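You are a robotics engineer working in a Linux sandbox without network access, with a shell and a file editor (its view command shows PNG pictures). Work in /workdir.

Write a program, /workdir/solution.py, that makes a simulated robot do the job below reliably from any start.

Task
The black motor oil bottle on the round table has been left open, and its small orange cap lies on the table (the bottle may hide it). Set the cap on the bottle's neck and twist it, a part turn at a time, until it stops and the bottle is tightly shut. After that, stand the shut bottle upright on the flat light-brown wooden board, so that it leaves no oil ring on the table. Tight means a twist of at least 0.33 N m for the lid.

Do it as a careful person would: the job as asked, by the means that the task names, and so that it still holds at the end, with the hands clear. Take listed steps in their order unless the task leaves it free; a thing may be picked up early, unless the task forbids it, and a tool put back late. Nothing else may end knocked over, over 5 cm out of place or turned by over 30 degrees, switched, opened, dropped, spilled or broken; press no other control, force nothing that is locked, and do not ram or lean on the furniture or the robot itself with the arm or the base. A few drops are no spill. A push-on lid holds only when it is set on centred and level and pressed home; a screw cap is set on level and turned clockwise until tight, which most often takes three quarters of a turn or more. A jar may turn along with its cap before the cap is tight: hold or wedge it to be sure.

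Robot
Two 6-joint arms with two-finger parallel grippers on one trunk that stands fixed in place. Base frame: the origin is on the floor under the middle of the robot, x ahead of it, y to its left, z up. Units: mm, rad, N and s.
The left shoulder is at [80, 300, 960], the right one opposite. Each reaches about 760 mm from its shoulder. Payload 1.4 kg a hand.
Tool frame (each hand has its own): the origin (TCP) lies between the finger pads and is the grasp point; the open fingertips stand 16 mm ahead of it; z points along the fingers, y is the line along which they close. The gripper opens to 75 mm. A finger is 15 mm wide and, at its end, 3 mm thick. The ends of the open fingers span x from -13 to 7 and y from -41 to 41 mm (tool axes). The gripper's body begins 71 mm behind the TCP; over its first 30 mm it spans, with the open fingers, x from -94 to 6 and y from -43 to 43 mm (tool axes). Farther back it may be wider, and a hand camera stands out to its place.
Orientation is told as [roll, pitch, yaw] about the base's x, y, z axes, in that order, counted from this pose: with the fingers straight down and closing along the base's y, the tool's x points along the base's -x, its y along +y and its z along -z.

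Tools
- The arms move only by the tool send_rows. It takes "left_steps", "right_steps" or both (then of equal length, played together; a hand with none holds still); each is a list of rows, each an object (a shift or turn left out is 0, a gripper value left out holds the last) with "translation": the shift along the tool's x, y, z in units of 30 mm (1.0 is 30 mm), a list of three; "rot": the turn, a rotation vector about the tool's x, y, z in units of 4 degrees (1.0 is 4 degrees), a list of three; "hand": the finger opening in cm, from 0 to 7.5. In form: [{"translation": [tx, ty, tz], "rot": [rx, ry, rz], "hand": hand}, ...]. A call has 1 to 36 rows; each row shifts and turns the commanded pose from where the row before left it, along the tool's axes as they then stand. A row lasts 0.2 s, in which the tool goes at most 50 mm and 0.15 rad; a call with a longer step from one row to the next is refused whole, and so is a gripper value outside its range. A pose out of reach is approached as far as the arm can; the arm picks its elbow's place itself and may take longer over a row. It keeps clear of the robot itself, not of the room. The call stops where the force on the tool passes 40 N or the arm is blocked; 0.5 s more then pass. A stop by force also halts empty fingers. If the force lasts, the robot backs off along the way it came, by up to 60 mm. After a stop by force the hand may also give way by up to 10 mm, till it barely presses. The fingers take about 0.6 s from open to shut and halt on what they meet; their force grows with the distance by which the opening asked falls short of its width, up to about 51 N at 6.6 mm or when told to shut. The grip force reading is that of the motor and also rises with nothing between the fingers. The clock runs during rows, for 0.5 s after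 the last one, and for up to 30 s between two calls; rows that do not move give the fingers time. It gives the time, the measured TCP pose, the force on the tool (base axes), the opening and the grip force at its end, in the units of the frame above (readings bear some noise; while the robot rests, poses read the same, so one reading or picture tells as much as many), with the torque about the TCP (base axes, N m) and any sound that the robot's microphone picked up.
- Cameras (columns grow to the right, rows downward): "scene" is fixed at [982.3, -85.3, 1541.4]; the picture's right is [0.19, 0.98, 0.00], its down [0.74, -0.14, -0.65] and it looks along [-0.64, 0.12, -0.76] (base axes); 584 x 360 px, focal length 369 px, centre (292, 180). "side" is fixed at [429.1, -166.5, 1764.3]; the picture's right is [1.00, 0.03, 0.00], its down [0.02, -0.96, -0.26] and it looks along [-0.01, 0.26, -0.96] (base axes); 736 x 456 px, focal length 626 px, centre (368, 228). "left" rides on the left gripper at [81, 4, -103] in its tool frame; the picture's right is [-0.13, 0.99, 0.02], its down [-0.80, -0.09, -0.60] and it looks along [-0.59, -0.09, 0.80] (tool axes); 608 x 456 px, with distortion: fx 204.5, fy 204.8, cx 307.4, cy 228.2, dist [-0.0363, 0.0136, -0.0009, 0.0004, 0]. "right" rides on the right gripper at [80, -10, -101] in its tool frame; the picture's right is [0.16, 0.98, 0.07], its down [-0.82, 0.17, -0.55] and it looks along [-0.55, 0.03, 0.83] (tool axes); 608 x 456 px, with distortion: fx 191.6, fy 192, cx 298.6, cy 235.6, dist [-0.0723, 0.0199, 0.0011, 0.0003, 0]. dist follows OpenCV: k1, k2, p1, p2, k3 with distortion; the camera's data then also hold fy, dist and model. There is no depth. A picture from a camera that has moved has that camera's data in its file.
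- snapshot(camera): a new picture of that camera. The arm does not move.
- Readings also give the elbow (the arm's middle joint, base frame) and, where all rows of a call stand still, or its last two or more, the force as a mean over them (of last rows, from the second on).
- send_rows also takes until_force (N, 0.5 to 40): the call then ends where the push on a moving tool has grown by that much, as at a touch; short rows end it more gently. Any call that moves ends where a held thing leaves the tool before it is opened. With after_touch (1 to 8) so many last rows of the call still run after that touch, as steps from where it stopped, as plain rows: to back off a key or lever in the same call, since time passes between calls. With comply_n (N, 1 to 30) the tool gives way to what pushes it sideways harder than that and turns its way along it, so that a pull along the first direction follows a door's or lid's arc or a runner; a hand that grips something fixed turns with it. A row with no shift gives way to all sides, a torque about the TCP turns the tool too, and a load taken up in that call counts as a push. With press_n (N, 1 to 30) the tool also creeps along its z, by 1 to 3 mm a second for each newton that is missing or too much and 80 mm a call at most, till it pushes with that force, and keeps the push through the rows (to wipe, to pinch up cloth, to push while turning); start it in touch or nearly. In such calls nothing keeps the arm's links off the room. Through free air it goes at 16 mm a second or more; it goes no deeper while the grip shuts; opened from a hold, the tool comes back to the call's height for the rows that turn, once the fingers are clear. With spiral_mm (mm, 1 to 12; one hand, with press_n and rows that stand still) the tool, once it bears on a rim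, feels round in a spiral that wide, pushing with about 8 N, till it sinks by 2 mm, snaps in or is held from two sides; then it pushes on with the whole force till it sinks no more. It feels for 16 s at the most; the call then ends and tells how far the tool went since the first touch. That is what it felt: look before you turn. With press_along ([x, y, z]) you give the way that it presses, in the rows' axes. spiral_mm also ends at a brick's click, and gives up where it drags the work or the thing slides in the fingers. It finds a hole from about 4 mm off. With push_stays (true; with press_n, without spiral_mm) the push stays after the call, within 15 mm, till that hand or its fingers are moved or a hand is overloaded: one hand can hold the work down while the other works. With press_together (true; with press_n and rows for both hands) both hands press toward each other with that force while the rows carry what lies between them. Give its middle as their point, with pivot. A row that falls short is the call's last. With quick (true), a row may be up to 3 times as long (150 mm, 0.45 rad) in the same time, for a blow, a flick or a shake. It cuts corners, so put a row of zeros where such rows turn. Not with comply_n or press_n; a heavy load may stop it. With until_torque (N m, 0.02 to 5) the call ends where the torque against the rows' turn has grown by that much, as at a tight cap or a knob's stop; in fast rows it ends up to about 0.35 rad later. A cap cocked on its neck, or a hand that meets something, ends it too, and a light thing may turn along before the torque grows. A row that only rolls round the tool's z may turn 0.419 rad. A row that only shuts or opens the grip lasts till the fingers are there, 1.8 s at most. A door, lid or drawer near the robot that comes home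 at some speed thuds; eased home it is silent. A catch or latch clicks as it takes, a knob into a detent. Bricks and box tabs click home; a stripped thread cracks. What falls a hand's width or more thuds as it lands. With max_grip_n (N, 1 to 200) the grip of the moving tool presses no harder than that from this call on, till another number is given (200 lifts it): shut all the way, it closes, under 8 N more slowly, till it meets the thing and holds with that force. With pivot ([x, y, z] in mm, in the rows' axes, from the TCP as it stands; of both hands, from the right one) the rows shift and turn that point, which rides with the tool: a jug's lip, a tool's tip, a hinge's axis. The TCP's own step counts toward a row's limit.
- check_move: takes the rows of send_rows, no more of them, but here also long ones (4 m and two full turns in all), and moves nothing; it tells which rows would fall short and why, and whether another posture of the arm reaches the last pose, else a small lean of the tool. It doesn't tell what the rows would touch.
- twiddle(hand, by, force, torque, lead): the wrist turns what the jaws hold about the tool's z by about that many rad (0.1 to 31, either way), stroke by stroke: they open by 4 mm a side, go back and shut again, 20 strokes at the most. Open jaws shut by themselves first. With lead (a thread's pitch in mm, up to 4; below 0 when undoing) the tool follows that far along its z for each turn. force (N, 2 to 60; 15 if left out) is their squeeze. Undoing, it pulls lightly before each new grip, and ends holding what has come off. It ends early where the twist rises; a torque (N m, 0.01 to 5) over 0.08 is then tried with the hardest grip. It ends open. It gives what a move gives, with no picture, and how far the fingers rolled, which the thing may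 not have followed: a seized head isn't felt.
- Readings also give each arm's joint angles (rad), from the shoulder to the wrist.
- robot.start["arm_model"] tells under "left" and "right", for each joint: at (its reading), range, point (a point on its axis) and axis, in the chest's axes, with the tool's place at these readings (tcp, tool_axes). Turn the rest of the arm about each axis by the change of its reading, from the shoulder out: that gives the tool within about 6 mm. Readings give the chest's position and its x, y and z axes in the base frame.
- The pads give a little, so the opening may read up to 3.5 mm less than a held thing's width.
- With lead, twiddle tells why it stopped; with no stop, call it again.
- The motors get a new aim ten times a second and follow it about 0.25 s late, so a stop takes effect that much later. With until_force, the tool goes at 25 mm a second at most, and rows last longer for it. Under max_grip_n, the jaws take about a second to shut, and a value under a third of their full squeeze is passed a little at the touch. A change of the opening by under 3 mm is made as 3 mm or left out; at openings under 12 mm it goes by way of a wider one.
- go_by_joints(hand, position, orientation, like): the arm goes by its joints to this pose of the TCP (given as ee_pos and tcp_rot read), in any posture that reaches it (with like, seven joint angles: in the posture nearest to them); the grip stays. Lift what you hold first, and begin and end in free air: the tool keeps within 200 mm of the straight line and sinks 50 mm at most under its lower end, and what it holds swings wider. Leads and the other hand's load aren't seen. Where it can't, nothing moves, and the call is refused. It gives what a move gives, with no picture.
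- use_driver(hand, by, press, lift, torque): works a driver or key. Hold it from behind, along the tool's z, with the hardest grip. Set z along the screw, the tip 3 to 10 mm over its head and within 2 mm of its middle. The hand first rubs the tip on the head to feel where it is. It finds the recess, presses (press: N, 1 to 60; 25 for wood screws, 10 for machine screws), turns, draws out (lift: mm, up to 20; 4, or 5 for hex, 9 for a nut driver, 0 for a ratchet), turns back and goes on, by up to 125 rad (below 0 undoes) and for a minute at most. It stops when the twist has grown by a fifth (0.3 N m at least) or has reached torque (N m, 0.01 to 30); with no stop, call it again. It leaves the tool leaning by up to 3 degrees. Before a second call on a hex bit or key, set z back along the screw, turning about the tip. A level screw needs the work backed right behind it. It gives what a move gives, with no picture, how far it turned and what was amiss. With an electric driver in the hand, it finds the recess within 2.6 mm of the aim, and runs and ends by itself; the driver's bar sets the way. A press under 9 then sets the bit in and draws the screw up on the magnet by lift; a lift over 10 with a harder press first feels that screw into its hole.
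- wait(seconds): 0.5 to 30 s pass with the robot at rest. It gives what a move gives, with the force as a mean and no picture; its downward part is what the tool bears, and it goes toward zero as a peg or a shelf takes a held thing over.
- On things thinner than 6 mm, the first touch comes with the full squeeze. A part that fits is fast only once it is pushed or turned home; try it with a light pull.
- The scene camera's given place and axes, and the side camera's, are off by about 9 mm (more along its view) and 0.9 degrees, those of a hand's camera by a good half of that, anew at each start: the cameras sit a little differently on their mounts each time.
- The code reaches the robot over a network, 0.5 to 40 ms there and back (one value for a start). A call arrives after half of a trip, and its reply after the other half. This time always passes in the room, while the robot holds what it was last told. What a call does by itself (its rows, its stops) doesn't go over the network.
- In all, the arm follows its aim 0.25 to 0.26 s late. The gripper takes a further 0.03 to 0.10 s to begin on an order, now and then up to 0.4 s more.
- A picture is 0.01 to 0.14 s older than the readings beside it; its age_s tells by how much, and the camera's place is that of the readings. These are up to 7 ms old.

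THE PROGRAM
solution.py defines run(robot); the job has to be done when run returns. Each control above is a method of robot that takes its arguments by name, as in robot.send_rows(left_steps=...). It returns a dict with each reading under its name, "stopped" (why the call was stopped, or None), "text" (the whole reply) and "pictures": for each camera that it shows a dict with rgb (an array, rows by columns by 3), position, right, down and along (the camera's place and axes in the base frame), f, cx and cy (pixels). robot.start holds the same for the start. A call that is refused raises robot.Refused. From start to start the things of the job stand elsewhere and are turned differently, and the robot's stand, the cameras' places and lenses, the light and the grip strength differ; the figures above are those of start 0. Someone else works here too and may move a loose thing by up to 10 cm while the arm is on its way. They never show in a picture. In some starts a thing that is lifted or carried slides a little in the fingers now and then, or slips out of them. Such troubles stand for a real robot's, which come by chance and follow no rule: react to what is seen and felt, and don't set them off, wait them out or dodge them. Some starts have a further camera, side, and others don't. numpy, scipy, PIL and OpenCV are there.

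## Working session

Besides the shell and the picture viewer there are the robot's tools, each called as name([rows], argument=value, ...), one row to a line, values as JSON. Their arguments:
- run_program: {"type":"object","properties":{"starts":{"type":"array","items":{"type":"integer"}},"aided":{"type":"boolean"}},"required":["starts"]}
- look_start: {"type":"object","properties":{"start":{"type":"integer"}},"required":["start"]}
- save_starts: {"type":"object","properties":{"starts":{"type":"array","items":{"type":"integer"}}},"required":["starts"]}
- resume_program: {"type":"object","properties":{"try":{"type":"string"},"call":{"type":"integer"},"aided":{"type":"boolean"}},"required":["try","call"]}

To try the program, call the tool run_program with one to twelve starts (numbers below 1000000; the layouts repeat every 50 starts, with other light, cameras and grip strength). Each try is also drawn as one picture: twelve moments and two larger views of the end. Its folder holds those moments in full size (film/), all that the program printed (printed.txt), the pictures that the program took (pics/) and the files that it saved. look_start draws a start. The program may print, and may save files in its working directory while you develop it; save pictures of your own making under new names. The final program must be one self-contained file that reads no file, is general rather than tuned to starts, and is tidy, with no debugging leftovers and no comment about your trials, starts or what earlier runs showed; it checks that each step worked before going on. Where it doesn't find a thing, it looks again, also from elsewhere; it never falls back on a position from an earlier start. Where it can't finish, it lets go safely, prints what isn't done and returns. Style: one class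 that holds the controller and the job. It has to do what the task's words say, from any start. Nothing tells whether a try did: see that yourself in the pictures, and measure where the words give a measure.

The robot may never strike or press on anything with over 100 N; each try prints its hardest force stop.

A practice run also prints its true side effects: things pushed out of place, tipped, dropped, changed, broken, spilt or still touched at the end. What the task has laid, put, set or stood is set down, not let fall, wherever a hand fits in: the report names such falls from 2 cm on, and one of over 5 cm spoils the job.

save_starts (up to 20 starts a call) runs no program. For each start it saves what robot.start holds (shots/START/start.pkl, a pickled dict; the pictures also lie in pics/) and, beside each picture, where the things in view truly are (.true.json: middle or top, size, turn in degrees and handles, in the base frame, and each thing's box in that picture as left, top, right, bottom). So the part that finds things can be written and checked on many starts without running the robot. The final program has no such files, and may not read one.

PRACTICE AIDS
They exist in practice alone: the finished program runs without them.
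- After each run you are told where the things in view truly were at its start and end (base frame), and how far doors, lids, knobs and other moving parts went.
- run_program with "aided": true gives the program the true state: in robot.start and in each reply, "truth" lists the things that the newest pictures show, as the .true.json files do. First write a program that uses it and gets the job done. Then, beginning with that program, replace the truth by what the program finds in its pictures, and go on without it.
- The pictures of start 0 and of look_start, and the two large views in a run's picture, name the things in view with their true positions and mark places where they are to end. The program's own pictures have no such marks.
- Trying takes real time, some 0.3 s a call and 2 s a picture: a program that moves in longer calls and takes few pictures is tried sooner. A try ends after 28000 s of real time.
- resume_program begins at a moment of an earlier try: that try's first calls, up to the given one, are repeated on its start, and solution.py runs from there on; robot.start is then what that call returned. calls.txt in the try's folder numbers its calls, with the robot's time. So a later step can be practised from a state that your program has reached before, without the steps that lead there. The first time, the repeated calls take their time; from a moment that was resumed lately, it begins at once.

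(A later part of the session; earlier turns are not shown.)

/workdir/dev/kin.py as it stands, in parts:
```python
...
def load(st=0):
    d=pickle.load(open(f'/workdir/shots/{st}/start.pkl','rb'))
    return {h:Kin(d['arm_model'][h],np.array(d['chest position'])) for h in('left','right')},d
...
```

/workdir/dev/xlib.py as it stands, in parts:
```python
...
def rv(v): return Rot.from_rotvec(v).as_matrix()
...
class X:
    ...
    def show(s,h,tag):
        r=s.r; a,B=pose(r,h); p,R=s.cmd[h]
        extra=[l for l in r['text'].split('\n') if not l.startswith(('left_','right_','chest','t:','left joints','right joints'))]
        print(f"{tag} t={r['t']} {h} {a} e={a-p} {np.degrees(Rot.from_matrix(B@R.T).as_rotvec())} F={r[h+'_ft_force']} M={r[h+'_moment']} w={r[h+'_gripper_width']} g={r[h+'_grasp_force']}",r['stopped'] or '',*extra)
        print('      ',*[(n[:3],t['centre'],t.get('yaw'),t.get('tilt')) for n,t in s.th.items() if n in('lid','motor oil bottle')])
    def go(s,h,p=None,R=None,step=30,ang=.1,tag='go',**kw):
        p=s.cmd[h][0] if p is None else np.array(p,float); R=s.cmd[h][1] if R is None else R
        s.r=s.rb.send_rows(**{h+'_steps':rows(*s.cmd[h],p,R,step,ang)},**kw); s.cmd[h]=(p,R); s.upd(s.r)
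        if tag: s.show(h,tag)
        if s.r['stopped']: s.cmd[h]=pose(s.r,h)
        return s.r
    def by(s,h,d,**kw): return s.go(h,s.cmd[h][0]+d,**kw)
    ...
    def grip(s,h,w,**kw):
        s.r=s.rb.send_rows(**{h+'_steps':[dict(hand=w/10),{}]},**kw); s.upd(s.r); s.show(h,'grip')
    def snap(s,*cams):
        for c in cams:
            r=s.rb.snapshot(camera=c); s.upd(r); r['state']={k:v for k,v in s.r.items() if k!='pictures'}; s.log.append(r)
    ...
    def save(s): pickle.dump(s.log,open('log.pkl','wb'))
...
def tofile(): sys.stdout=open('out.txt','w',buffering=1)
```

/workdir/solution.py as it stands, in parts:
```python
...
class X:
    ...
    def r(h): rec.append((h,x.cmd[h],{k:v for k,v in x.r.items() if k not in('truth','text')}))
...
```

```bash
cd /workdir && tail -3 runs/005_start37/calls.txt; python3 - <<'E'
s=open('/workdir/dev/xlib.py').read()
s=s.replace("""r['stopped'] or '',*extra)
        print('      ',*[(n[:3],t['centre'],t.get('yaw'),t.get('tilt')) for n,t in s.th.items() if n in('lid','motor oil bottle')])""","""*[f"{n[0]}{np.array(t['centre']).astype(int)}{t.get('yaw')}/{t.get('tilt')}" for n,t in s.th.items() if n in('lid','motor oil bottle')],*extra)""").replace("e={a-p} {np.degrees(Rot.from_matrix(B@R.T).as_rotvec())}","e={(a-p).round().astype(int)} {np.degrees(Rot.from_matrix(B@R.T).as_rotvec()).round(1)}")
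open('/workdir/dev/xlib.py','w').write(s)
E
cat dev/xlib.py - > solution.py <<'E'
def run(robot):
    tofile()
    x=X(robot)
    for i in range(9): x.by('left',-4*Z,tag='')
    x.show('left','in')
    if x.c('l')[2]>950: return
    c=x.cmd['left'][0].copy()
    def hd():
        z=x.cmd['left'][1][:,2]; return np.degrees(np.arctan2(z[1],z[0]))
    def sweep(h1,tag='turn'):
        x.go('left',c,rv([0,0,np.radians(h1-hd())])@x.cmd['left'][1],ang=.08,tag=tag); print('     right',x.r['right_tcp_rot'],x.r['right_ft_force'],x.r['right_moment'])
    for h in(-80,): sweep(h)
    for k in range(6):
        x.grip('left',55); sweep(-10,'back'); x.snap('left')
        x.grip('left',0,max_grip_n=20)
        for h in(-45,-80): sweep(h)
    x.snap('left','scene')
    x.save()
E
```

```text
48 35.4 s send_rows
49 35.5 s snapshot
50 35.5 s snapshot
```

resume_program(try="004_start37", call=37, aided=true)

```text
start 37: the program ran to its end; ended at 107 s after 48 calls; force stops 0; side effects: table oil is still touched; table oil/cap is still touched; picture: runs/010_start37/film.png
truly, at the start (base frame, mm): motor oil bottle middle [443.0, 10.0, 839.0], turned 21.0 degrees; teak step middle [533.0, -95.0, 740.0], turned 44.0 degrees; rag bundle middle [636.0, 304.0, 811.0]; rag box middle [649.0, 257.0, 789.0], turned -86.0 degrees; trash bag roll middle [657.0, 210.0, 802.0], turned -86.0 degrees; lid middle [546.0, 78.0, 739.0], turned -42.0 degrees; service leaflet middle [736.0, -225.0, 728.0], its own corners [[662.0, -128.0, 728.0], [619.0, -261.0, 728.0], [809.0, -323.0, 728.0], [852.0, -190.0, 728.0]], 100% lying open; chuck key middle [703.0, -121.0, 736.0], turned 154.0 degrees; red caulk gun trigger middle [722.0, -85.0, 758.0], turned to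 -0.0 degrees (shut 0.0, open 24.0); red caulk gun rod middle [681.0, 26.0, 758.0], slid to -0.0 (shut 0.0, open 160.0)
truly, at the end (base frame, mm): motor oil bottle middle [444.0, 8.0, 840.0], turned 20.0 degrees; teak step middle [533.0, -95.0, 740.0], turned 44.0 degrees; lid middle [445.0, 10.0, 944.0], turned 46.0 degrees; red caulk gun rod middle [681.0, 26.0, 758.0], slid to -0.0 (shut 0.0, open 160.0); trash bag roll middle [657.0, 210.0, 802.0], turned -86.0 degrees; red caulk gun trigger middle [722.0, -85.0, 758.0], turned to -0.0 degrees (shut 0.0, open 24.0); chuck key middle [703.0, -121.0, 736.0], turned 154.0 degrees; rag box middle [649.0, 257.0, 789.0], turned -86.0 degrees; red caulk gun middle [801.0, -105.0, 758.0], turned -34.0 degrees; rag bundle middle [636.0, 304.0, 811.0]; service leaflet middle [736.0, -225.0, 728.0], its own corners [[662.0, -128.0, 728.0], [619.0, -261.0, 728.0], [809.0, -323.0, 728.0], [852.0, -190.0, 728.0]], 100% lying open; silicone tube middle [884.0, -108.0, 757.0], turned 56.0 degrees; caulk tube middle [896.0, 20.0, 782.0], turned 36.0 degrees
truly, parts that move: red caulk gun trigger turns from 0 (shut) to 24 (open) degrees: -0 at the start, -0 to -0 on the way, -0 at the end; red caulk gun rod slides from 0 (shut) to 160 (open) mm: -0 at the start, -0 to -0 on the way, -0 at the end
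```

```bash
cd /workdir && cat $(ls -d runs/* | tail -1)/out.txt | grep -v ^grip| cut -c1-330
```

```text
in t=35.4 left [443.7   8.2 959.9] e=[ 1 -1  4] [-0.3 -0.4  0.1] F=[4.1, -4.6, 3.4] M=[0.06, -0.01, -0.01] w=34.9 g=19.3 m[443  10 839]22.0/0 l[443  10 946]-42.0/0
turn t=38.5 left [443.8   9.8 957.7] e=[1 1 2] [-0.5 -0.6  1.5] F=[-4.3, 2.6, -2.8] M=[-0.13, 0.17, 0.05] w=34.9 g=19.1 m[443  11 839]22.0/0 l[442  11 946]-96.0/0
     right [0.019, -1.409, 0.358] [-3.6, -2.3, 0.7] [-0.01, -0.16, 0.0]
back t=44.2 left [442.   10.7 962.4] e=[-1  2  7] [-0.8 -1.   0.2] F=[-3.9, 4.7, -2.5] M=[-0.04, 0.0, -0.11] w=54.9 g=0.1 m[443  11 839]22.0/0 l[443  11 946]-96.0/0
     right [0.033, -1.409, 0.346] [-1.9, -0.1, 2.0] [0.02, 0.03, 0.03]
turn t=48.5 left [445.3   8.5 962.2] e=[2 0 7] [-1.  -1.1  1.4] F=[-3.2, 2.2, -0.7] M=[-0.11, 0.08, 0.16] w=34.9 g=18.0 m[444  10 839]22.0/0 l[444  10 945]-129.0/0
     right [0.075, -1.409, 0.298] [-3.0, -2.2, 2.6] [-0.03, -0.13, -0.13]
turn t=50.6 left [443.9   8.5 960.8] e=[1 0 5] [-1.  -0.8  1.3] F=[-0.4, -0.3, 0.4] M=[-0.14, 0.26, 0.11] w=34.9 g=18.0 m[443  11 839]22.0/0 l[443  11 945]-164.0/1
     right [0.042, -1.408, 0.335] [-2.9, -1.1, 3.4] [-0.06, -0.11, 0.04]
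back t=55.4 left [442.2  10.3 962.9] e=[-1  1  8] [-0.7 -0.5  0.2] F=[-4.7, 4.7, -2.4] M=[-0.06, 0.0, -0.05] w=54.7 g=0.0 m[443  11 839]22.0/0 l[443  11 945]-164.0/0
     right [0.044, -1.408, 0.333] [-1.1, -1.3, 1.8] [0.1, 0.02, -0.03]
turn t=59.5 left [445.    8.4 962.5] e=[2 0 7] [-1.  -0.9  1.3] F=[-2.7, 0.7, 0.7] M=[-0.07, -0.02, 0.11] w=34.5 g=17.6 m[444  10 839]22.0/0 l[444  10 945]162.0/0
     right [0.075, -1.408, 0.298] [-2.5, -1.6, 1.4] [0.05, -0.12, -0.13]
turn t=61.6 left [444.1   8.5 961.2] e=[1 0 6] [-0.6 -0.9  1.4] F=[-6.2, 3.5, -0.7] M=[-0.13, 0.28, 0.12] w=34.5 g=17.7 m[443  11 839]22.0/0 l[443  11 944]128.0/1
     right [0.045, -1.409, 0.332] [-3.8, -1.9, 2.6] [-0.1, 0.01, -0.01]
back t=66.8 left [441.9  10.1 963.1] e=[-1  1  8] [-0.8 -0.7  0.3] F=[-3.9, 5.5, -2.2] M=[-0.07, -0.03, -0.05] w=54.6 g=0.0 m[443  11 839]22.0/0 l[443  11 944]128.0/0
     right [0.051, -1.409, 0.328] [-0.9, -0.5, 2.8] [-0.13, 0.03, 0.03]
turn t=70.8 left [443.5   9.1 962.1] e=[0 0 7] [-0.8 -0.7  1.6] F=[-2.1, 0.9, -1.0] M=[-0.15, 0.17, 0.09] w=34.9 g=18.2 m[444  10 839]22.0/0 l[444  10 944]95.0/0
     right [0.075, -1.408, 0.298] [-2.6, -1.4, 2.7] [-0.05, -0.09, -0.12]
turn t=73.0 left [444.8  10.3 960.6] e=[2 1 5] [-0.7 -0.5  3. ] F=[-1.4, -0.9, -0.1] M=[-0.07, 0.15, 0.6] w=34.9 g=18.2 m[444  11 839]22.0/0 l[443  10 943]61.0/0
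     right [0.065, -1.409, 0.311] [-2.2, 0.9, 2.1] [-0.11, -0.27, -0.39]
back t=77.8 left [442.6   9.4 963. ] e=[0 0 8] [-0.9 -0.9 -0.2] F=[0.0, 0.2, 0.9] M=[-0.01, 0.07, -0.07] w=54.7 g=0.1 m[444  11 839]22.0/0 l[443  11 943]62.0/0
     right [0.061, -1.408, 0.314] [-0.4, 0.0, 3.6] [-0.08, 0.1, -0.03]
turn t=81.9 left [448.5   6.8 962.4] e=[ 6 -2  7] [-1.6 -1.3  3.7] F=[1.0, -3.2, 0.2] M=[0.1, 0.01, 0.67] w=34.9 g=18.2 m[444   9 839]21.0/0 l[444  10 943]47.0/0
     right [0.051, -1.409, 0.316] [-2.2, -0.2, 1.8] [-0.22, -0.1, -0.54]
turn t=84.2 left [448.2  -0.6 962.4] e=[  5 -10   7] [-1.8 -2.7  0.2] F=[-9.0, 1.8, 0.0] M=[-0.01, -0.22, 0.38] w=30.6 g=19.9 m[443  11 840]22.0/1 l[444  12 944]48.0/1
     right [-0.007, -1.41, 0.38] [-3.1, 0.2, 2.8] [-0.25, -0.03, -0.33]
back t=89.4 left [441.9  10.5 963.3] e=[-1  2  8] [-1.  -0.9 -0.1] F=[-0.3, 0.8, 0.2] M=[0.05, 0.06, -0.06] w=54.6 g=0.1 m[444  10 840]22.0/1 l[444  12 943]48.0/1
     right [0.021, -1.409, 0.353] [-2.2, -1.2, 2.9] [-0.03, -0.02, 0.09]
turn t=93.7 left [448.1   6.9 962.1] e=[ 5 -2  7] [-1.8 -1.   4.5] F=[0.6, -2.5, 1.0] M=[-0.05, -0.05, 0.71] w=34.9 g=19.5 m[444   8 840]20.0/1 l[446   9 944]46.0/1
     right [0.091, -1.409, 0.267] [-2.8, 0.0, 2.2] [0.04, -0.24, -0.51]
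turn t=95.8 left [445.5  11.5 961. ] e=[2 3 6] [-0.3 -0.4  3.9] F=[-7.1, 3.2, 0.5] M=[-0.02, -0.05, 0.69] w=34.9 g=19.4 m[445   8 840]20.0/1 l[446   8 944]46.0/1
     right [0.103, -1.408, 0.252] [-2.6, 0.0, 1.3] [0.03, -0.18, -0.53]
back t=100.6 left [442.7  10.4 963.2] e=[0 2 8] [-0.9 -0.8 -0. ] F=[-0.9, 2.0, -1.0] M=[-0.02, 0.02, -0.11] w=54.9 g=0.0 m[444   8 839]20.0/1 l[445   9 943]47.0/1
     right [0.073, -1.408, 0.286] [-2.4, -0.9, 1.3] [0.0, 0.01, -0.05]
turn t=104.6 left [449.5   6.3 963.2] e=[ 6 -3  8] [-1.9 -1.3  4.5] F=[1.4, -3.0, -0.8] M=[0.04, 0.0, 0.69] w=34.9 g=17.6 m[445   8 840]20.0/1 l[446   9 944]46.0/1
     right [0.073, -1.41, 0.285] [-2.3, 0.3, 1.8] [-0.1, -0.27, -0.61]
turn t=106.8 left [449.3   3.7 962.8] e=[ 6 -5  7] [-1.7 -1.7  2.9] F=[1.0, -4.1, 0.3] M=[-0.04, -0.06, 0.66] w=34.5 g=16.2 m[444   8 840]20.0/1 l[445  10 944]46.0/1
     right [0.049, -1.41, 0.309] [-3.1, 0.3, 2.4] [-0.27, -0.16, -0.64]
```

```bash
cd /workdir && python3 - <<'E'
import pickle,cv2,numpy as np
def crop(p,x0,y0,w,h,k,g=.6):
    im=p['rgb'][y0:y0+h,x0:x0+w,::-1]
    im=(255*(im/255.)**g).astype(np.uint8)
    return cv2.resize(im,None,fx=k,fy=k,interpolation=cv2.INTER_CUBIC)
l=pickle.load(open('runs/004_start37/log.pkl','rb')); L=[r['pictures']['left'] for r in l if 'left' in r['pictures']]
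l2=pickle.load(open('runs/010_start37/log.pkl','rb')); L2=[r['pictures']['left'] for r in l2 if 'left' in r['pictures']]
l3=pickle.load(open('runs/003_start0/log.pkl','rb')); L3=[r['pictures']['left'] for r in l3 if 'left' in r['pictures']]
a=np.hstack([crop(L[-1],240,150,100,120,5),crop(L2[0],240,170,100,120,5),crop(L[3],235,170,100,120,5)])
cv2.imwrite('dev/m.png',np.vstack([a,crop(L3[3],150,205,375,251,4,.45)]))
E
```

```text
(no output)
```

View /workdir/dev/m.png

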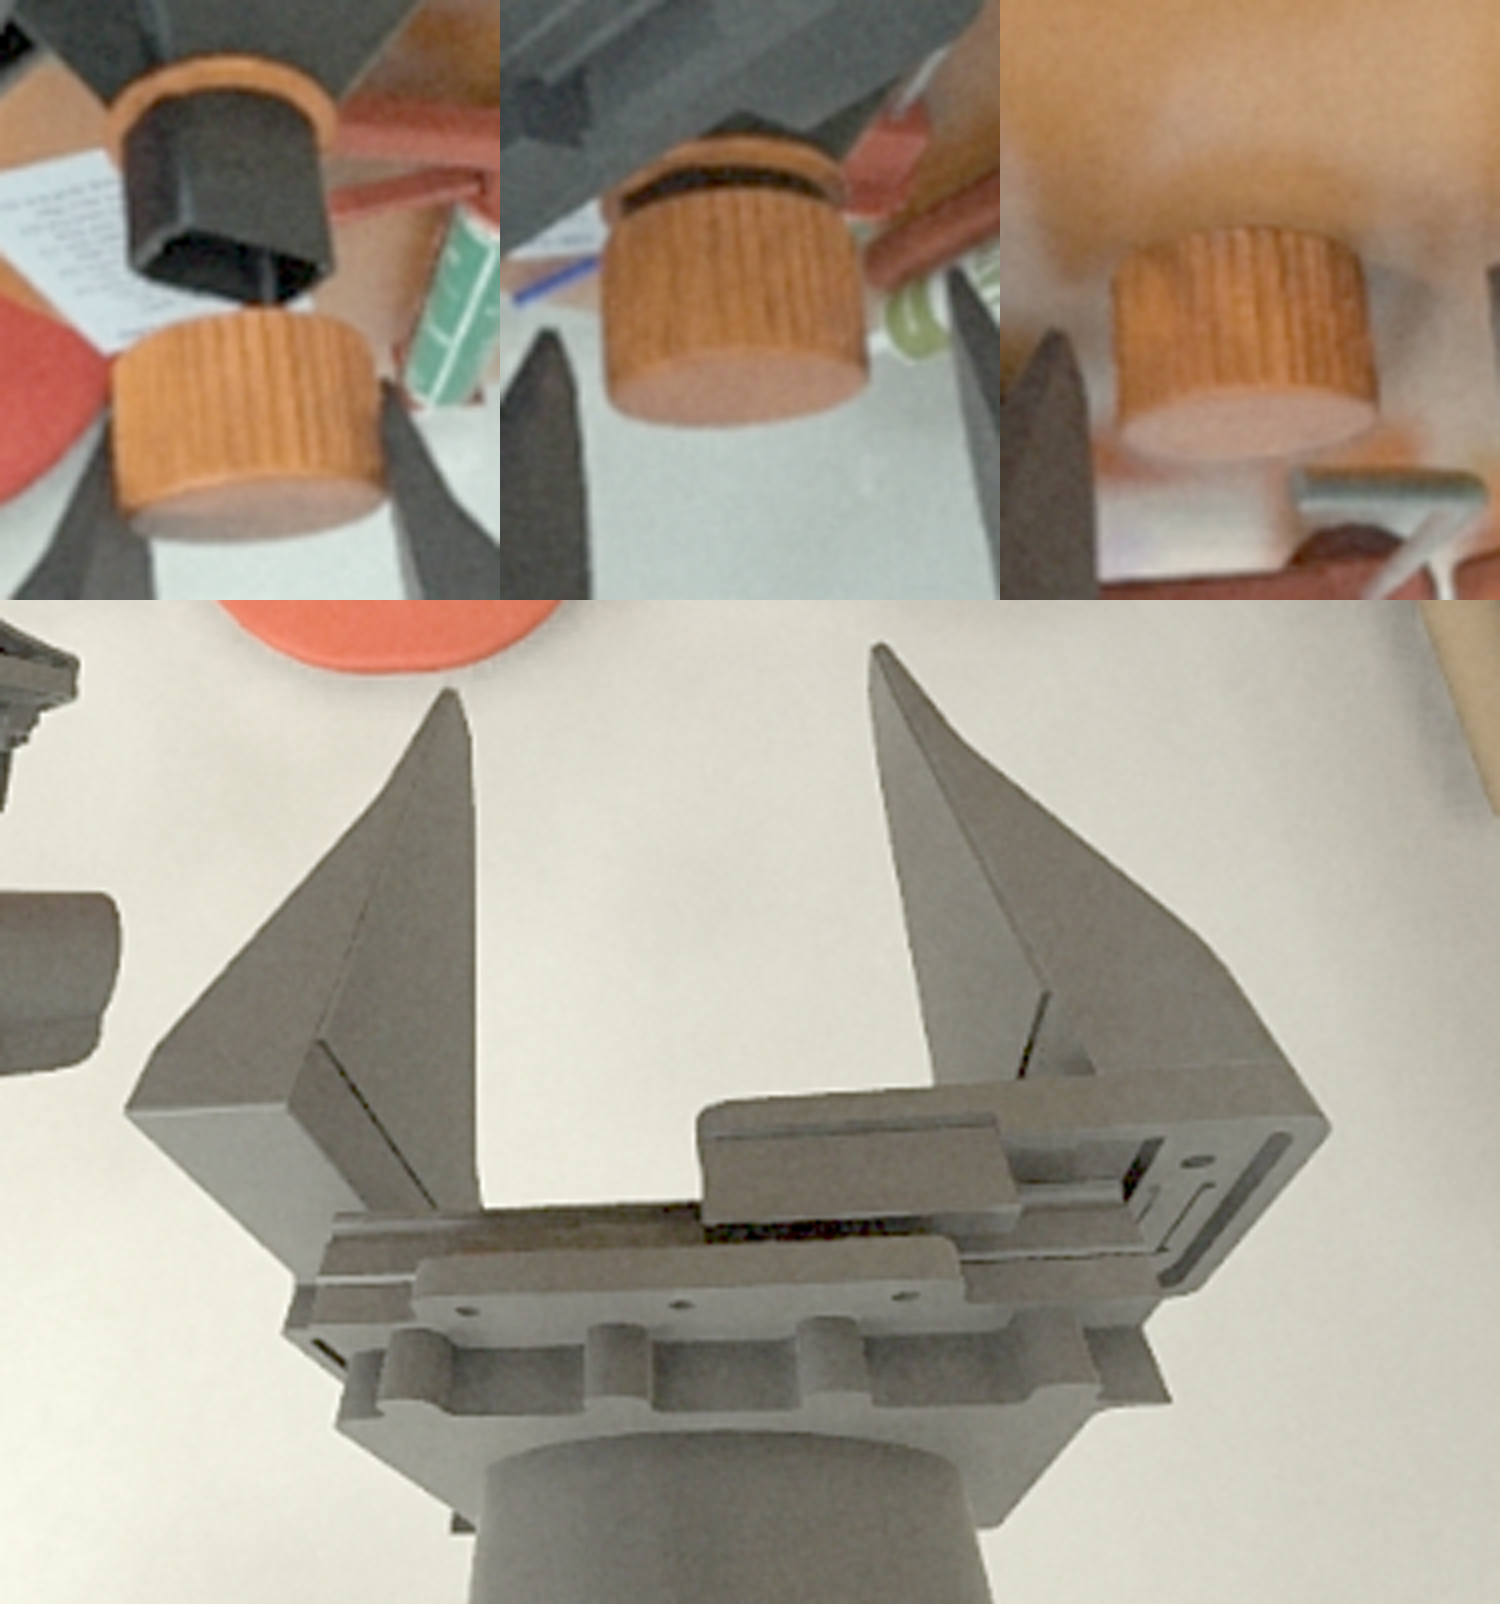

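```bash
cd /workdir && tail -9 runs/010_start37/calls.txt | tr '\n' ';'; cat dev/xlib.py - > solution.py <<'E'
def run(robot):
    tofile()
    x=X(robot)
    c=np.array([443.,9,956])+np.array([6,-5,7])
    def hd():
        z=x.cmd['left'][1][:,2]; return np.degrees(np.arctan2(z[1],z[0]))
    def sweep(h1,tag='turn',**kw):
        x.go('left',c,rv([0,0,np.radians(h1-hd())])@x.cmd['left'][1],ang=.08,tag=tag,**kw); print('     right',x.r['right_tcp_rot'],x.r['right_ft_force'],x.r['right_moment'])
    for g in(28,38,200):
        x.grip('left',55); sweep(-25,'')
        x.grip('left',0,max_grip_n=g)
        for h in(-40,-60): sweep(h)
    x.grip('left',60); x.by('left',-80*x.cmd['left'][1][:,2])
    for i in range(8): x.by('right',10*Z,step=5)
    x.snap('right','scene')
    for i in range(4): x.by('right',-20*Z,step=5)
    x.save()
E
```

```text
77 95.8 s send_rows;78 96.9 s send_rows;79 100.6 s send_rows;80 100.6 s snapshot;81 102.5 s send_rows;82 104.6 s send_rows;83 106.8 s send_rows;84 106.8 s snapshot;85 106.8 s snapshot;
```

resume_program(try="010_start37", call=83, aided=true)

```text
start 37: the program ran to its end; ended at 146 s after 31 calls; force stops 0; side effects: table oil is still touched; picture: runs/011_start37/film.png
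truly, at the start (base frame, mm): motor oil bottle middle [443.0, 10.0, 839.0], turned 21.0 degrees; teak step middle [533.0, -95.0, 740.0], turned 44.0 degrees; rag bundle middle [636.0, 304.0, 811.0]; rag box middle [649.0, 257.0, 789.0], turned -86.0 degrees; trash bag roll middle [657.0, 210.0, 802.0], turned -86.0 degrees; lid middle [546.0, 78.0, 739.0], turned -42.0 degrees; service leaflet middle [736.0, -225.0, 728.0], its own corners [[662.0, -128.0, 728.0], [619.0, -261.0, 728.0], [809.0, -323.0, 728.0], [852.0, -190.0, 728.0]], 100% lying open; chuck key middle [703.0, -121.0, 736.0], turned 154.0 degrees; red caulk gun trigger middle [722.0, -85.0, 758.0], turned to -0.0 degrees (shut 0.0, open 24.0); red caulk gun rod middle [681.0, 26.0, 758.0], slid to -0.0 (shut 0.0, open 160.0)
truly, at the end (base frame, mm): motor oil bottle middle [445.0, 7.0, 840.0], turned 21.0 degrees; teak step middle [533.0, -95.0, 740.0], turned 44.0 degrees; lid middle [445.0, 10.0, 944.0], turned 47.0 degrees; red caulk gun rod middle [681.0, 26.0, 758.0], slid to -0.0 (shut 0.0, open 160.0); trash bag roll middle [657.0, 210.0, 802.0], turned -86.0 degrees; red caulk gun trigger middle [722.0, -85.0, 758.0], turned to -0.0 degrees (shut 0.0, open 24.0); chuck key middle [703.0, -121.0, 736.0], turned 154.0 degrees; rag box middle [649.0, 257.0, 789.0], turned -86.0 degrees; red caulk gun middle [801.0, -105.0, 758.0], turned -34.0 degrees; rag bundle middle [636.0, 304.0, 811.0]; service leaflet middle [736.0, -225.0, 728.0], its own corners [[662.0, -128.0, 728.0], [619.0, -261.0, 728.0], [809.0, -323.0, 728.0], [852.0, -190.0, 728.0]], 100% lying open; silicone tube middle [884.0, -108.0, 757.0], turned 56.0 degrees; caulk tube middle [896.0, 20.0, 782.0], turned 36.0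 degrees
truly, parts that move: red caulk gun trigger turns from 0 (shut) to 24 (open) degrees: -0 at the start, -0 to -0 on the way, -0 at the end; red caulk gun rod slides from 0 (shut) to 160 (open) mm: -0 at the start, -0 to -0 on the way, -0 at the end
```

```bash
cd /workdir && cat $(ls -d runs/* | tail -1)/out.txt | grep -v ^grip| cut -c1-330
```

```text
     right [0.044, -1.409, 0.319] [-2.4, 0.6, 2.4] [0.0, 0.03, -0.02]
turn t=113.7 left [445.1   7.3 956.5] e=[-4  3 -6] [-0.2  2.1  2.1] F=[-2.0, 0.6, -0.3] M=[-0.17, 0.13, 0.83] w=34.9 g=24.8 m[445   6 840]18.0/2 l[449   6 944]44.0/2
     right [0.169, -1.41, 0.171] [-2.9, 0.4, 2.0] [0.0, -0.25, -0.79]
turn t=115.8 left [443.9  12.7 956.3] e=[-5  9 -7] [1.3 2.3 1.8] F=[-4.2, 1.4, -1.1] M=[-0.15, -0.07, 0.75] w=34.5 g=24.7 m[446   6 840]18.0/2 l[448   6 944]44.0/2
     right [0.174, -1.411, 0.162] [-2.3, 0.0, 1.7] [0.22, -0.15, -0.55]
     right [0.066, -1.412, 0.286] [-2.8, -1.4, 1.4] [-0.01, -0.02, -0.04]
turn t=122.5 left [447.7   7.3 957.6] e=[-1  3 -5] [-0.6  1.8  3. ] F=[5.7, -6.4, 1.3] M=[-0.18, 0.03, 1.08] w=34.9 g=30.3 m[446   4 841]17.0/3 l[452   5 945]43.0/3
     right [0.225, -1.412, 0.102] [-2.5, 0.1, 1.7] [0.15, 0.01, -0.87]
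turn t=124.0 left [446.3  12.3 956.4] e=[-3  8 -7] [0.8 1.7 2.1] F=[-8.5, 2.9, -0.2] M=[-0.11, -0.12, 0.97] w=34.5 g=28.9 m[447   4 841]17.0/3 l[451   5 945]43.0/3
     right [0.21, -1.412, 0.121] [-2.3, 0.1, 1.9] [0.19, -0.13, -0.71]
     right [0.073, -1.414, 0.277] [-2.4, -1.8, 1.5] [0.0, -0.02, -0.11]
turn t=129.7 left [449.4   6.7 957.4] e=[ 0  3 -6] [-1.4  1.8  4.9] F=[-0.8, -2.4, -0.4] M=[-0.27, -0.04, 1.39] w=34.9 g=52.2 m[447   1 842]15.0/5 l[456   4 946]41.0/5
     right [0.232, -1.415, 0.08] [-3.4, 0.8, 2.0] [0.08, -0.09, -1.16]
turn t=131.2 left [448.   11.1 956.8] e=[-1  7 -6] [0.2 2.4 3.3] F=[-4.6, 0.9, -4.2] M=[-0.23, 0.06, 1.06] w=34.3 g=51.8 m[448   1 841]15.0/4 l[454   3 945]41.0/4
     right [0.248, -1.412, 0.063] [-2.7, 1.7, 1.2] [0.25, -0.32, -1.02]
go t=133.4 left [ 422.    49.1 1019.4] e=[-3  4 -8] [ 1.8  1.6 -2.6] F=[-0.8, 0.5, -3.2] M=[0.05, -0.07, 0.03] w=60.2 g=0.1 m[447   3 842]17.0/4 l[452   9 945]44.0/4
go t=134.3 right [440.3   8.2 860. ] e=[ 2 -3 -8] [-0.4  0.3 -0.4] F=[1.7, 1.9, -5.8] M=[0.14, -0.18, -0.11] w=62.6 g=48.8 m[446   3 841]19.0/4 l[450   9 945]45.0/4
go t=135.2 right [437.9   7.6 860.4] e=[  0  -4 -17] [-1.7  1.7  0.1] F=[2.6, 1.7, -5.2] M=[0.15, -0.16, -0.08] w=62.4 g=48.4 m[444   3 841]20.0/4 l[447  10 945]47.0/4
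go t=136.2 right [435.    6.  861.7] e=[ -3  -5 -26] [-2.9  2.9  0.4] F=[2.2, 2.9, -7.6] M=[0.16, -0.19, 0.01] w=62.4 g=48.1 m[440   1 842]21.0/6 l[446  10 946]47.0/6
go t=137.1 right [432.6   3.3 863.5] e=[ -6  -8 -34] [-4.4  4.4  0.7] F=[3.3, 2.4, -8.2] M=[0.1, -0.12, -0.05] w=62.4 g=47.7 m[437  -2 843]21.0/8 l[445  10 946]47.0/8
go t=138.0 right [429.5   1.2 864.3] e=[ -9 -10 -43] [-5.7  5.6  0.8] F=[1.9, 2.6, -7.9] M=[0.1, -0.02, -0.06] w=62.4 g=48.5 m[434  -4 844]21.0/10 l[444  10 946]48.0/10
go t=138.9 right [428.3  -0.3 871.3] e=[-10 -12 -46] [-6.1  6.   0.9] F=[1.8, 1.5, -7.4] M=[0.1, -0.11, -0.03] w=62.4 g=48.0 m[432  -6 851]21.0/10 l[443   9 953]48.0/10
go t=139.8 right [427.3  -1.8 878.1] e=[-11 -13 -50] [-6.4  6.3  1. ] F=[2.3, 2.2, -10.2] M=[0.13, -0.14, -0.03] w=62.4 g=47.7 m[431  -7 857]21.0/11 l[442   8 960]48.0/11
go t=140.7 right [426.5  -2.1 886.1] e=[-12 -14 -52] [-6.6  6.5  0.9] F=[0.6, -0.5, -7.8] M=[0.1, -0.05, -0.03] w=62.4 g=47.7 m[430  -8 865]21.0/11 l[442   8 967]48.0/11
go t=142.0 right [428.    0.6 879.3] e=[-10 -11 -38] [-5.9  5.9  1.1] F=[0.1, 0.5, -1.9] M=[-0.04, 0.05, 0.0] w=62.4 g=48.5 m[432  -5 859]21.0/10 l[443   9 962]48.0/10
go t=143.3 right [429.    1.1 863. ] e=[ -9 -10 -35] [-5.3  5.4  1.1] F=[-0.6, -0.6, -1.0] M=[-0.05, 0.08, -0.02] w=62.4 g=48.1 m[433  -4 844]21.0/9 l[443   9 946]48.0/9
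go t=144.6 right [433.3   6.2 861. ] e=[ -5  -5 -17] [-2.7  2.9  0.8] F=[-2.9, -1.8, 2.1] M=[0.01, 0.03, 0.05] w=62.4 g=48.8 m[439   1 842]21.0/5 l[444  10 946]48.0/5
go t=145.9 right [438.3  10.9 857.5] e=[0 0 0] [-0.   0.3  0.6] F=[-2.6, -2.6, 5.1] M=[-0.01, 0.07, 0.06] w=62.4 g=48.3 m[445   7 840]21.0/2 l[445  10 944]47.0/2
```

```bash
mkdir -p /workdir/src && cd /workdir && cat > src/a_geom.py <<'E'
import cv2
import numpy as np
from scipy import ndimage
from scipy.spatial import ConvexHull
from scipy.spatial.transform import Rotation

UP = np.array([0.0, 0.0, 1.0])
FINGERS_DOWN = np.diag([-1.0, 1.0, -1.0, 1.0])
DEG = np.pi / 180


def frame(shift=(0, 0, 0), turn=(0, 0, 0)):
    """The 4x4 pose with this origin and rotation vector."""
    pose = np.eye(4)
    pose[:3, :3] = cv2.Rodrigues(np.array(turn, float))[0]
    pose[:3, 3] = shift
    return pose


def rotvec(pose):
    return Rotation.from_matrix(pose[:3, :3]).as_rotvec()


def apply(pose, points):
    return np.asarray(points) @ pose[:3, :3].T + pose[:3, 3]


def level(angle):
    """The horizontal unit vector at this angle from the base's x."""
    return np.array([np.cos(angle), np.sin(angle), 0.0])


def wrap(angle, period=2 * np.pi):
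    return (angle + period / 2) % period - period / 2


def tool_pose(point, heading, tilt):
    """Fingers closing horizontally, and tilted up from straight down toward the heading."""
    return frame(point, heading * UP) @ frame(turn=(0, -tilt, 0)) @ FINGERS_DOWN


def line(start, end, step=25.0, turn=0.1):
    """Evenly spaced poses after start, up to and including end."""
    shift = end[:3, 3] - start[:3, 3]
    spin = rotvec(np.linalg.inv(start) @ end)
    count = int(np.ceil(max(np.linalg.norm(shift) / step, np.linalg.norm(spin) / turn, 1)))
    return [frame(shift * k / count) @ start @ frame(turn=spin * k / count) for k in range(1, count + 1)]


def arm_model(model, chest):
    """The six moving joints of an arm, with the lengths that its inverse kinematics need."""
    moving = [0, 1, 3, 4, 5, 6]
    at, limits, axis = (np.array(model[key], float)[moving] for key in ("at", "range", "axis"))
    point = np.array(model["point"])[moving] + chest
    axis /= np.linalg.norm(axis, axis=1, keepdims=True)
    tool = frame(np.array(model["tcp"]) + chest, rotvec(np.array(model["tool_axes"]).T))
    wrist = point[4] + axis[4] * ((point[5] - point[4]) @ axis[4])
    fore = point[3] - point[2]
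    return dict(at=at, limits=limits, axis=axis, point=point, tool=tool,
                wrist=apply(np.linalg.inv(tool), wrist),
                lengths=[np.linalg.norm(v) for v in (point[2] - point[1], fore, wrist - point[3])],
                crank=at[1] + at[2] - np.arctan2(np.hypot(*fore[:2]), fore[2]),
                signs=np.sign([axis[0, 2], axis[4] @ tool[:3, 0], axis[5] @ tool[:3, 2]]))


def forward(arm, angles):
    """The tool's pose at these joint angles, and the Jacobian of its shift and turn."""
    pose, points, axes = np.eye(4), [], []
    for point, axis, change in zip(arm["point"], arm["axis"], angles - arm["at"]):
        points.append(apply(pose, point))
        axes.append(pose[:3, :3] @ axis)
        joint = frame(turn=axis * change)
        joint[:3, 3] = point - joint[:3, :3] @ point
        pose = pose @ joint
    pose = pose @ arm["tool"]
    return pose, np.vstack([np.cross(axes, pose[:3, 3] - points).T, np.transpose(axes)])


def inverse(arm, pose, margin=0.0):
    """Elbow-up joint angles for a tool pose, or None if it is not that far inside the arm's range."""
    upper, fore, hand = arm["lengths"]
    base, shoulder = arm["point"][:2]
    wrist = apply(pose, arm["wrist"])
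    swing = np.arctan2(wrist[1] - base[1], wrist[0] - base[0])
    out, across, fingers = level(swing), level(swing + np.pi / 2), pose[:3, 2]
    pitch = np.pi - np.arctan2(fingers @ out, -fingers[2])
    reach = (wrist - base) @ out - np.hypot(*(shoulder - base)[:2]) - hand * np.sin(pitch)
    rise = wrist[2] - shoulder[2] - hand * np.cos(pitch)
    cosine = (reach ** 2 + rise ** 2 - upper ** 2 - fore ** 2) / (2 * upper * fore)
    if abs(cosine) > np.cos(0.1 + 2.5 * margin):
        return None
    bend = np.arccos(cosine)
    lift = np.arctan2(reach, rise) - np.arctan2(fore * np.sin(bend), upper + fore * cosine)
    elbow = bend + arm["crank"]
    hinge = out * np.cos(pitch) - UP * np.sin(pitch)
    roll = np.arctan2(-pose[:3, 1] @ hinge, pose[:3, 0] @ hinge)
    swing, side, roll = arm["signs"] * [swing, -np.arcsin(np.clip(fingers @ across, -1, 1)), roll]
    angles = np.array([swing, lift, elbow, pitch - lift - elbow, np.pi / 2 + side, roll])
    inside = (angles > arm["limits"][:, 0] + margin) & (angles < arm["limits"][:, 1] - margin)
    return angles if inside.all() else None


def section(length, width, radius, z, pieces=6):
    """The corners of a horizontal rectangle with rounded corners."""
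    arc = np.linspace(0, np.pi / 2, pieces + 1)
    corner = np.c_[length / 2 + radius * (np.cos(arc) - 1), width / 2 + radius * (np.sin(arc) - 1), arc * 0 + z]
    return np.vstack([corner * (sx, sy, 1) for sx in (1, -1) for sy in (1, -1)])


def circle(radius, z, pieces=8):
    return section(2 * radius, 2 * radius, radius, z, pieces)


def solid(*corners, spacing=4.0):
    """A convex solid: its face planes, and points along its edges with the two faces that meet there."""
    hull = ConvexHull(np.unique(np.vstack(corners).round(6), axis=0))
    planes, face_of = np.unique(hull.equations.round(4), axis=0, return_inverse=True)
    points, spans, faces = [], [], []
    for one, (triangle, others) in enumerate(zip(hull.simplices, hull.neighbors)):
        for k, other in enumerate(others):
            if one < other and hull.equations[one, :3] @ hull.equations[other, :3] < 0.9999:
                a, b = hull.points[np.delete(triangle, k)]
                count = max(1, round(np.linalg.norm(b - a) / spacing))
                points += [a + (b - a) * (i + 0.5) / count for i in range(count)]
                spans += [(b - a) / count] * count
                faces += [face_of.ravel()[[one, other]]] * count
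    return dict(planes=planes, points=np.array(points), spans=np.array(spans), faces=np.array(faces))


def rim(body, eye):
    """Points of a solid's outline as seen from eye, each with its stretch of edge, running one way round."""
    facing = (body["planes"] @ np.append(eye, 1) > 0)[body["faces"]]
    on = facing[:, 0] != facing[:, 1]
    points, spans = body["points"][on], body["spans"][on]
    outward = body["planes"][body["faces"][on], :3].sum(axis=1)
    return points, spans * np.sign(np.sum(np.cross(spans, points - eye) * outward, axis=1))[:, None]


def hides(body, eye, points, grow=0.0):
    """Which points the solid, grown by so much, hides from eye."""
    normals, offsets = body["planes"][:, :3], body["planes"][:, 3] - grow
    slope = (points - eye) @ normals.T
    crossing = -(normals @ eye + offsets) / np.where(slope == 0, 1e-9, slope)
    enter = np.where(slope < 0, crossing, 0).max(axis=1, initial=0)
    return enter < np.where(slope >= 0, crossing, 1).min(axis=1, initial=1)


def gap(body, points):
    """How far each point lies outside the solid (too little near its corners)."""
    return (points @ body["planes"][:, :3].T + body["planes"][:, 3]).max(axis=1)


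def project(lens, points):
    """Pixels of points given in the camera's axes; those outside the lens's field land far off the picture."""
    (fx, fy, cx, cy), (k1, k2, p1, p2, k3) = lens
    depth = np.maximum(points[..., 2], 1.0)
    x, y = points[..., 0] / depth, points[..., 1] / depth
    r2 = np.minimum(x * x + y * y, 5.0)
    gain = 1 + r2 * (k1 + r2 * (k2 + r2 * k3))
    return np.stack([fx * (x * gain + 2 * p1 * x * y + p2 * (r2 + 2 * x * x)) + cx - 0.5,
                     fy * (y * gain + 2 * p2 * x * y + p1 * (r2 + 2 * y * y)) + cy - 0.5], axis=-1)


def sample(image, pixels):
    """The image's values at a two-dimensional array of pixels."""
    return cv2.remap(image, pixels.astype(np.float32), None, cv2.INTER_LINEAR, borderMode=cv2.BORDER_REPLICATE)
E
cat > dev/t_ik.py <<'E'
exec(open('/workdir/src/a_geom.py').read())
import pickle
for s in (0,5):
  d=pickle.load(open(f'/workdir/shots/{s}/start.pkl','rb')); rng=np.random.default_rng(0)
  for h in('left','right'):
    a=arm_model(d['arm_model'][h],np.array(d['chest position'])); E=[]
    for i in range(200):
        q=a['at']+rng.uniform(-1,1,6)*[1,.5,.6,.4,1.2,1.5]; T,_=forward(a,q); q2=inverse(a,T)
        if q2 is not None: E.append(np.r_[q2-q,forward(a,q2)[0][:3,3]-T[:3,3]])
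    print(h,len(E),np.abs(E).max(0).round(4),a['lengths'],a['wrist'],a['crank'])
for s in range(40):
  d=pickle.load(open(f'/workdir/shots/{s}/start.pkl','rb'))
  print([(p['model'],p['f'],p['dist'][:2].tolist()) for c,p in d['pictures'].items() if 'dist' in p],d['chest position'],d['chest axes'][0]) if s%5==0 or any(p.get('model','radial')!='radial' for p in d['pictures'].values()) else 0
E
python3 dev/t_ik.py
cat src/a_geom.py - > solution.py <<'E'
import pickle,sys
def run(robot):
    sys.stdout=open('out.txt','w',buffering=1); np.set_printoptions(precision=1,suppress=True,linewidth=200)
    r=robot.start; log=[r]; th={t['name']:t for t in r['truth']}
    A={h:arm_model(r['arm_model'][h],np.array(r['chest position'])) for h in('left','right')}
    LAG=np.array([3.5,11,11,7,6,4.5])/1000
    cmd={h:A[h]['tool'] for h in A}; goal=dict(cmd); sg={h:np.zeros(6) for h in A}
    def go(h,T,snap=True):
        q=inverse(A[h],goal[h]); q1=inverse(A[h],T,.08)
        if q1 is None: print('unreach'); return
        rows=[]; n=int(np.ceil(abs(q1-q).max()/.07))+1; c=cmd[h]
        for k in range(1,n+1):
            sg[h]=np.clip(sg[h]+(q1-q)/n/.001,-1,1)
            P=forward(A[h],q+(q1-q)*k/n+LAG*sg[h])[0]; D=np.linalg.inv(c)@P; c=P
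            rows.append(dict(translation=(D[:3,3]/30).tolist(),rot=(rotvec(D)/DEG/4).tolist()))
        r=robot.send_rows(**{h+'_steps':rows}); cmd[h]=c; goal[h]=T
        print(h,(np.delete(r[h+'_joint angles'],2)-q1)*1000,r[h+'_ee_pos']-T[:3,3],[l for l in r['text'].split('\n') if 'reach' in l or 'stop' in l])
        if snap:
            s=robot.snapshot(camera=h); s['state']=r; s['sg']=sg[h].copy(); log.append(s)
    b=np.array(th['motor oil bottle']['centre']); b[2]=0
    go('left',tool_pose((380,280,1020),-20*DEG,20*DEG))
    go('left',tool_pose((460,150,1020),-20*DEG,25*DEG))
    for hd,t,back in((-30,35,30),(-75,40,30),(-30,35,30),(15,40,30),(-30,35,30),(-30,50,100)):
        go('left',tool_pose(b+UP*1015-back*level(hd*DEG),hd*DEG,t*DEG))
    go('left',tool_pose((380,280,1020),-20*DEG,20*DEG))
    go('left',tool_pose((380,280,880),-40*DEG,20*DEG))
    go('left',tool_pose((380,280,880),-50*DEG,60*DEG))
    go('right',tool_pose((420,-220,1000),40*DEG,22*DEG))
    for hd,t,back in((45,35,60),(90,45,60),(45,35,60),(0,40,60),(45,35,60),(45,45,200)):
        go('right',tool_pose(b+UP*1015-back*level(hd*DEG),hd*DEG,t*DEG))
    for hd,t,back in((45,70,150),(90,80,120),(45,80,120),(10,75,100)):
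        go('right',tool_pose(b+UP*880-back*level(hd*DEG),hd*DEG,t*DEG))
    pickle.dump(log,open('log.pkl','wb'))
E
```

```text
left 200 [0.0002 0.0006 0.0013 0.0008 0.0002 0.0003 0.1238 0.1205 0.0938] [np.float64(263.99100363459365), np.float64(252.20791026452758), np.float64(73.97053404344241)] [-4.40438998e+01  2.15300068e-02 -1.66301225e+02] 0.24016428567838677
right 200 [0.0003 0.0006 0.001  0.0007 0.0003 0.0004 0.1209 0.1144 0.1023] [np.float64(263.9923294340198), np.float64(252.2586767586003), np.float64(74.01979074333931)] [-4.39720624e+01 -2.60581537e-02 -1.66261743e+02] 0.24024505779589989
left 200 [0.0002 0.0003 0.0004 0.0002 0.0001 0.0002 0.0728 0.0708 0.0612] [np.float64(264.0368156147926), np.float64(252.2313422237609), np.float64(73.98972439636432)] [-4.40384176e+01  5.22076050e-02 -1.66338899e+02] 0.2399364167488487
right 200 [0.0001 0.0001 0.0003 0.0002 0.     0.0003 0.0437 0.0402 0.0626] [np.float64(263.9934279485002), np.float64(252.22016176348785), np.float64(74.00158433414761)] [-4.39718850e+01 -5.33820079e-02 -1.66311552e+02] 0.24025345313715674
[('radial', 191.6, [-0.0723, 0.0199]), ('radial', 204.5, [-0.0363, 0.0136])] [-0.2, -0.0, 960.0] [1.0, 0.0, 0.0]
[('radial', 176.2, [-0.0268, 0.0147]), ('radial', 213.6, [-0.0279, 0.012])] [0.2, 0.1, 960.0] [1.0, 0.0, 0.0]
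[('radial', 190.4, [-0.0643, 0.0216]), ('radial', 220.3, [-0.0064, 0.0015])] [0.0, 0.1, 960.0] [1.0, 0.0, 0.0]
[('radial', 208.9, [-0.0764, 0.02]), ('radial', 205.0, [-0.0638, 0.0288])] [0.1, 0.0, 960.0] [1.0, 0.0, 0.0]
[('radial', 220.4, [-0.0696, 0.0196]), ('radial', 267.3, [-0.037, -0.0064])] [0.1, 0.0, 960.0] [1.0, 0.0, 0.0]
[('radial', 209.7, [-0.0253, 0.0029]), ('radial', 254.6, [-0.013, -0.0097])] [0.0, -0.1, 959.9] [1.0, 0.0, 0.0]
[('radial', 233.8, [-0.0307, 0.0012]), ('radial', 219.9, [-0.0592, 0.0099])] [-0.2, 0.1, 959.9] [1.0, 0.0, 0.0]
[('radial', 257.0, [-0.0658, 0.0086]), ('radial', 223.0, [-0.063, 0.0217])] [-0.1, 0.1, 959.8] [1.0, 0.0, 0.0]
```

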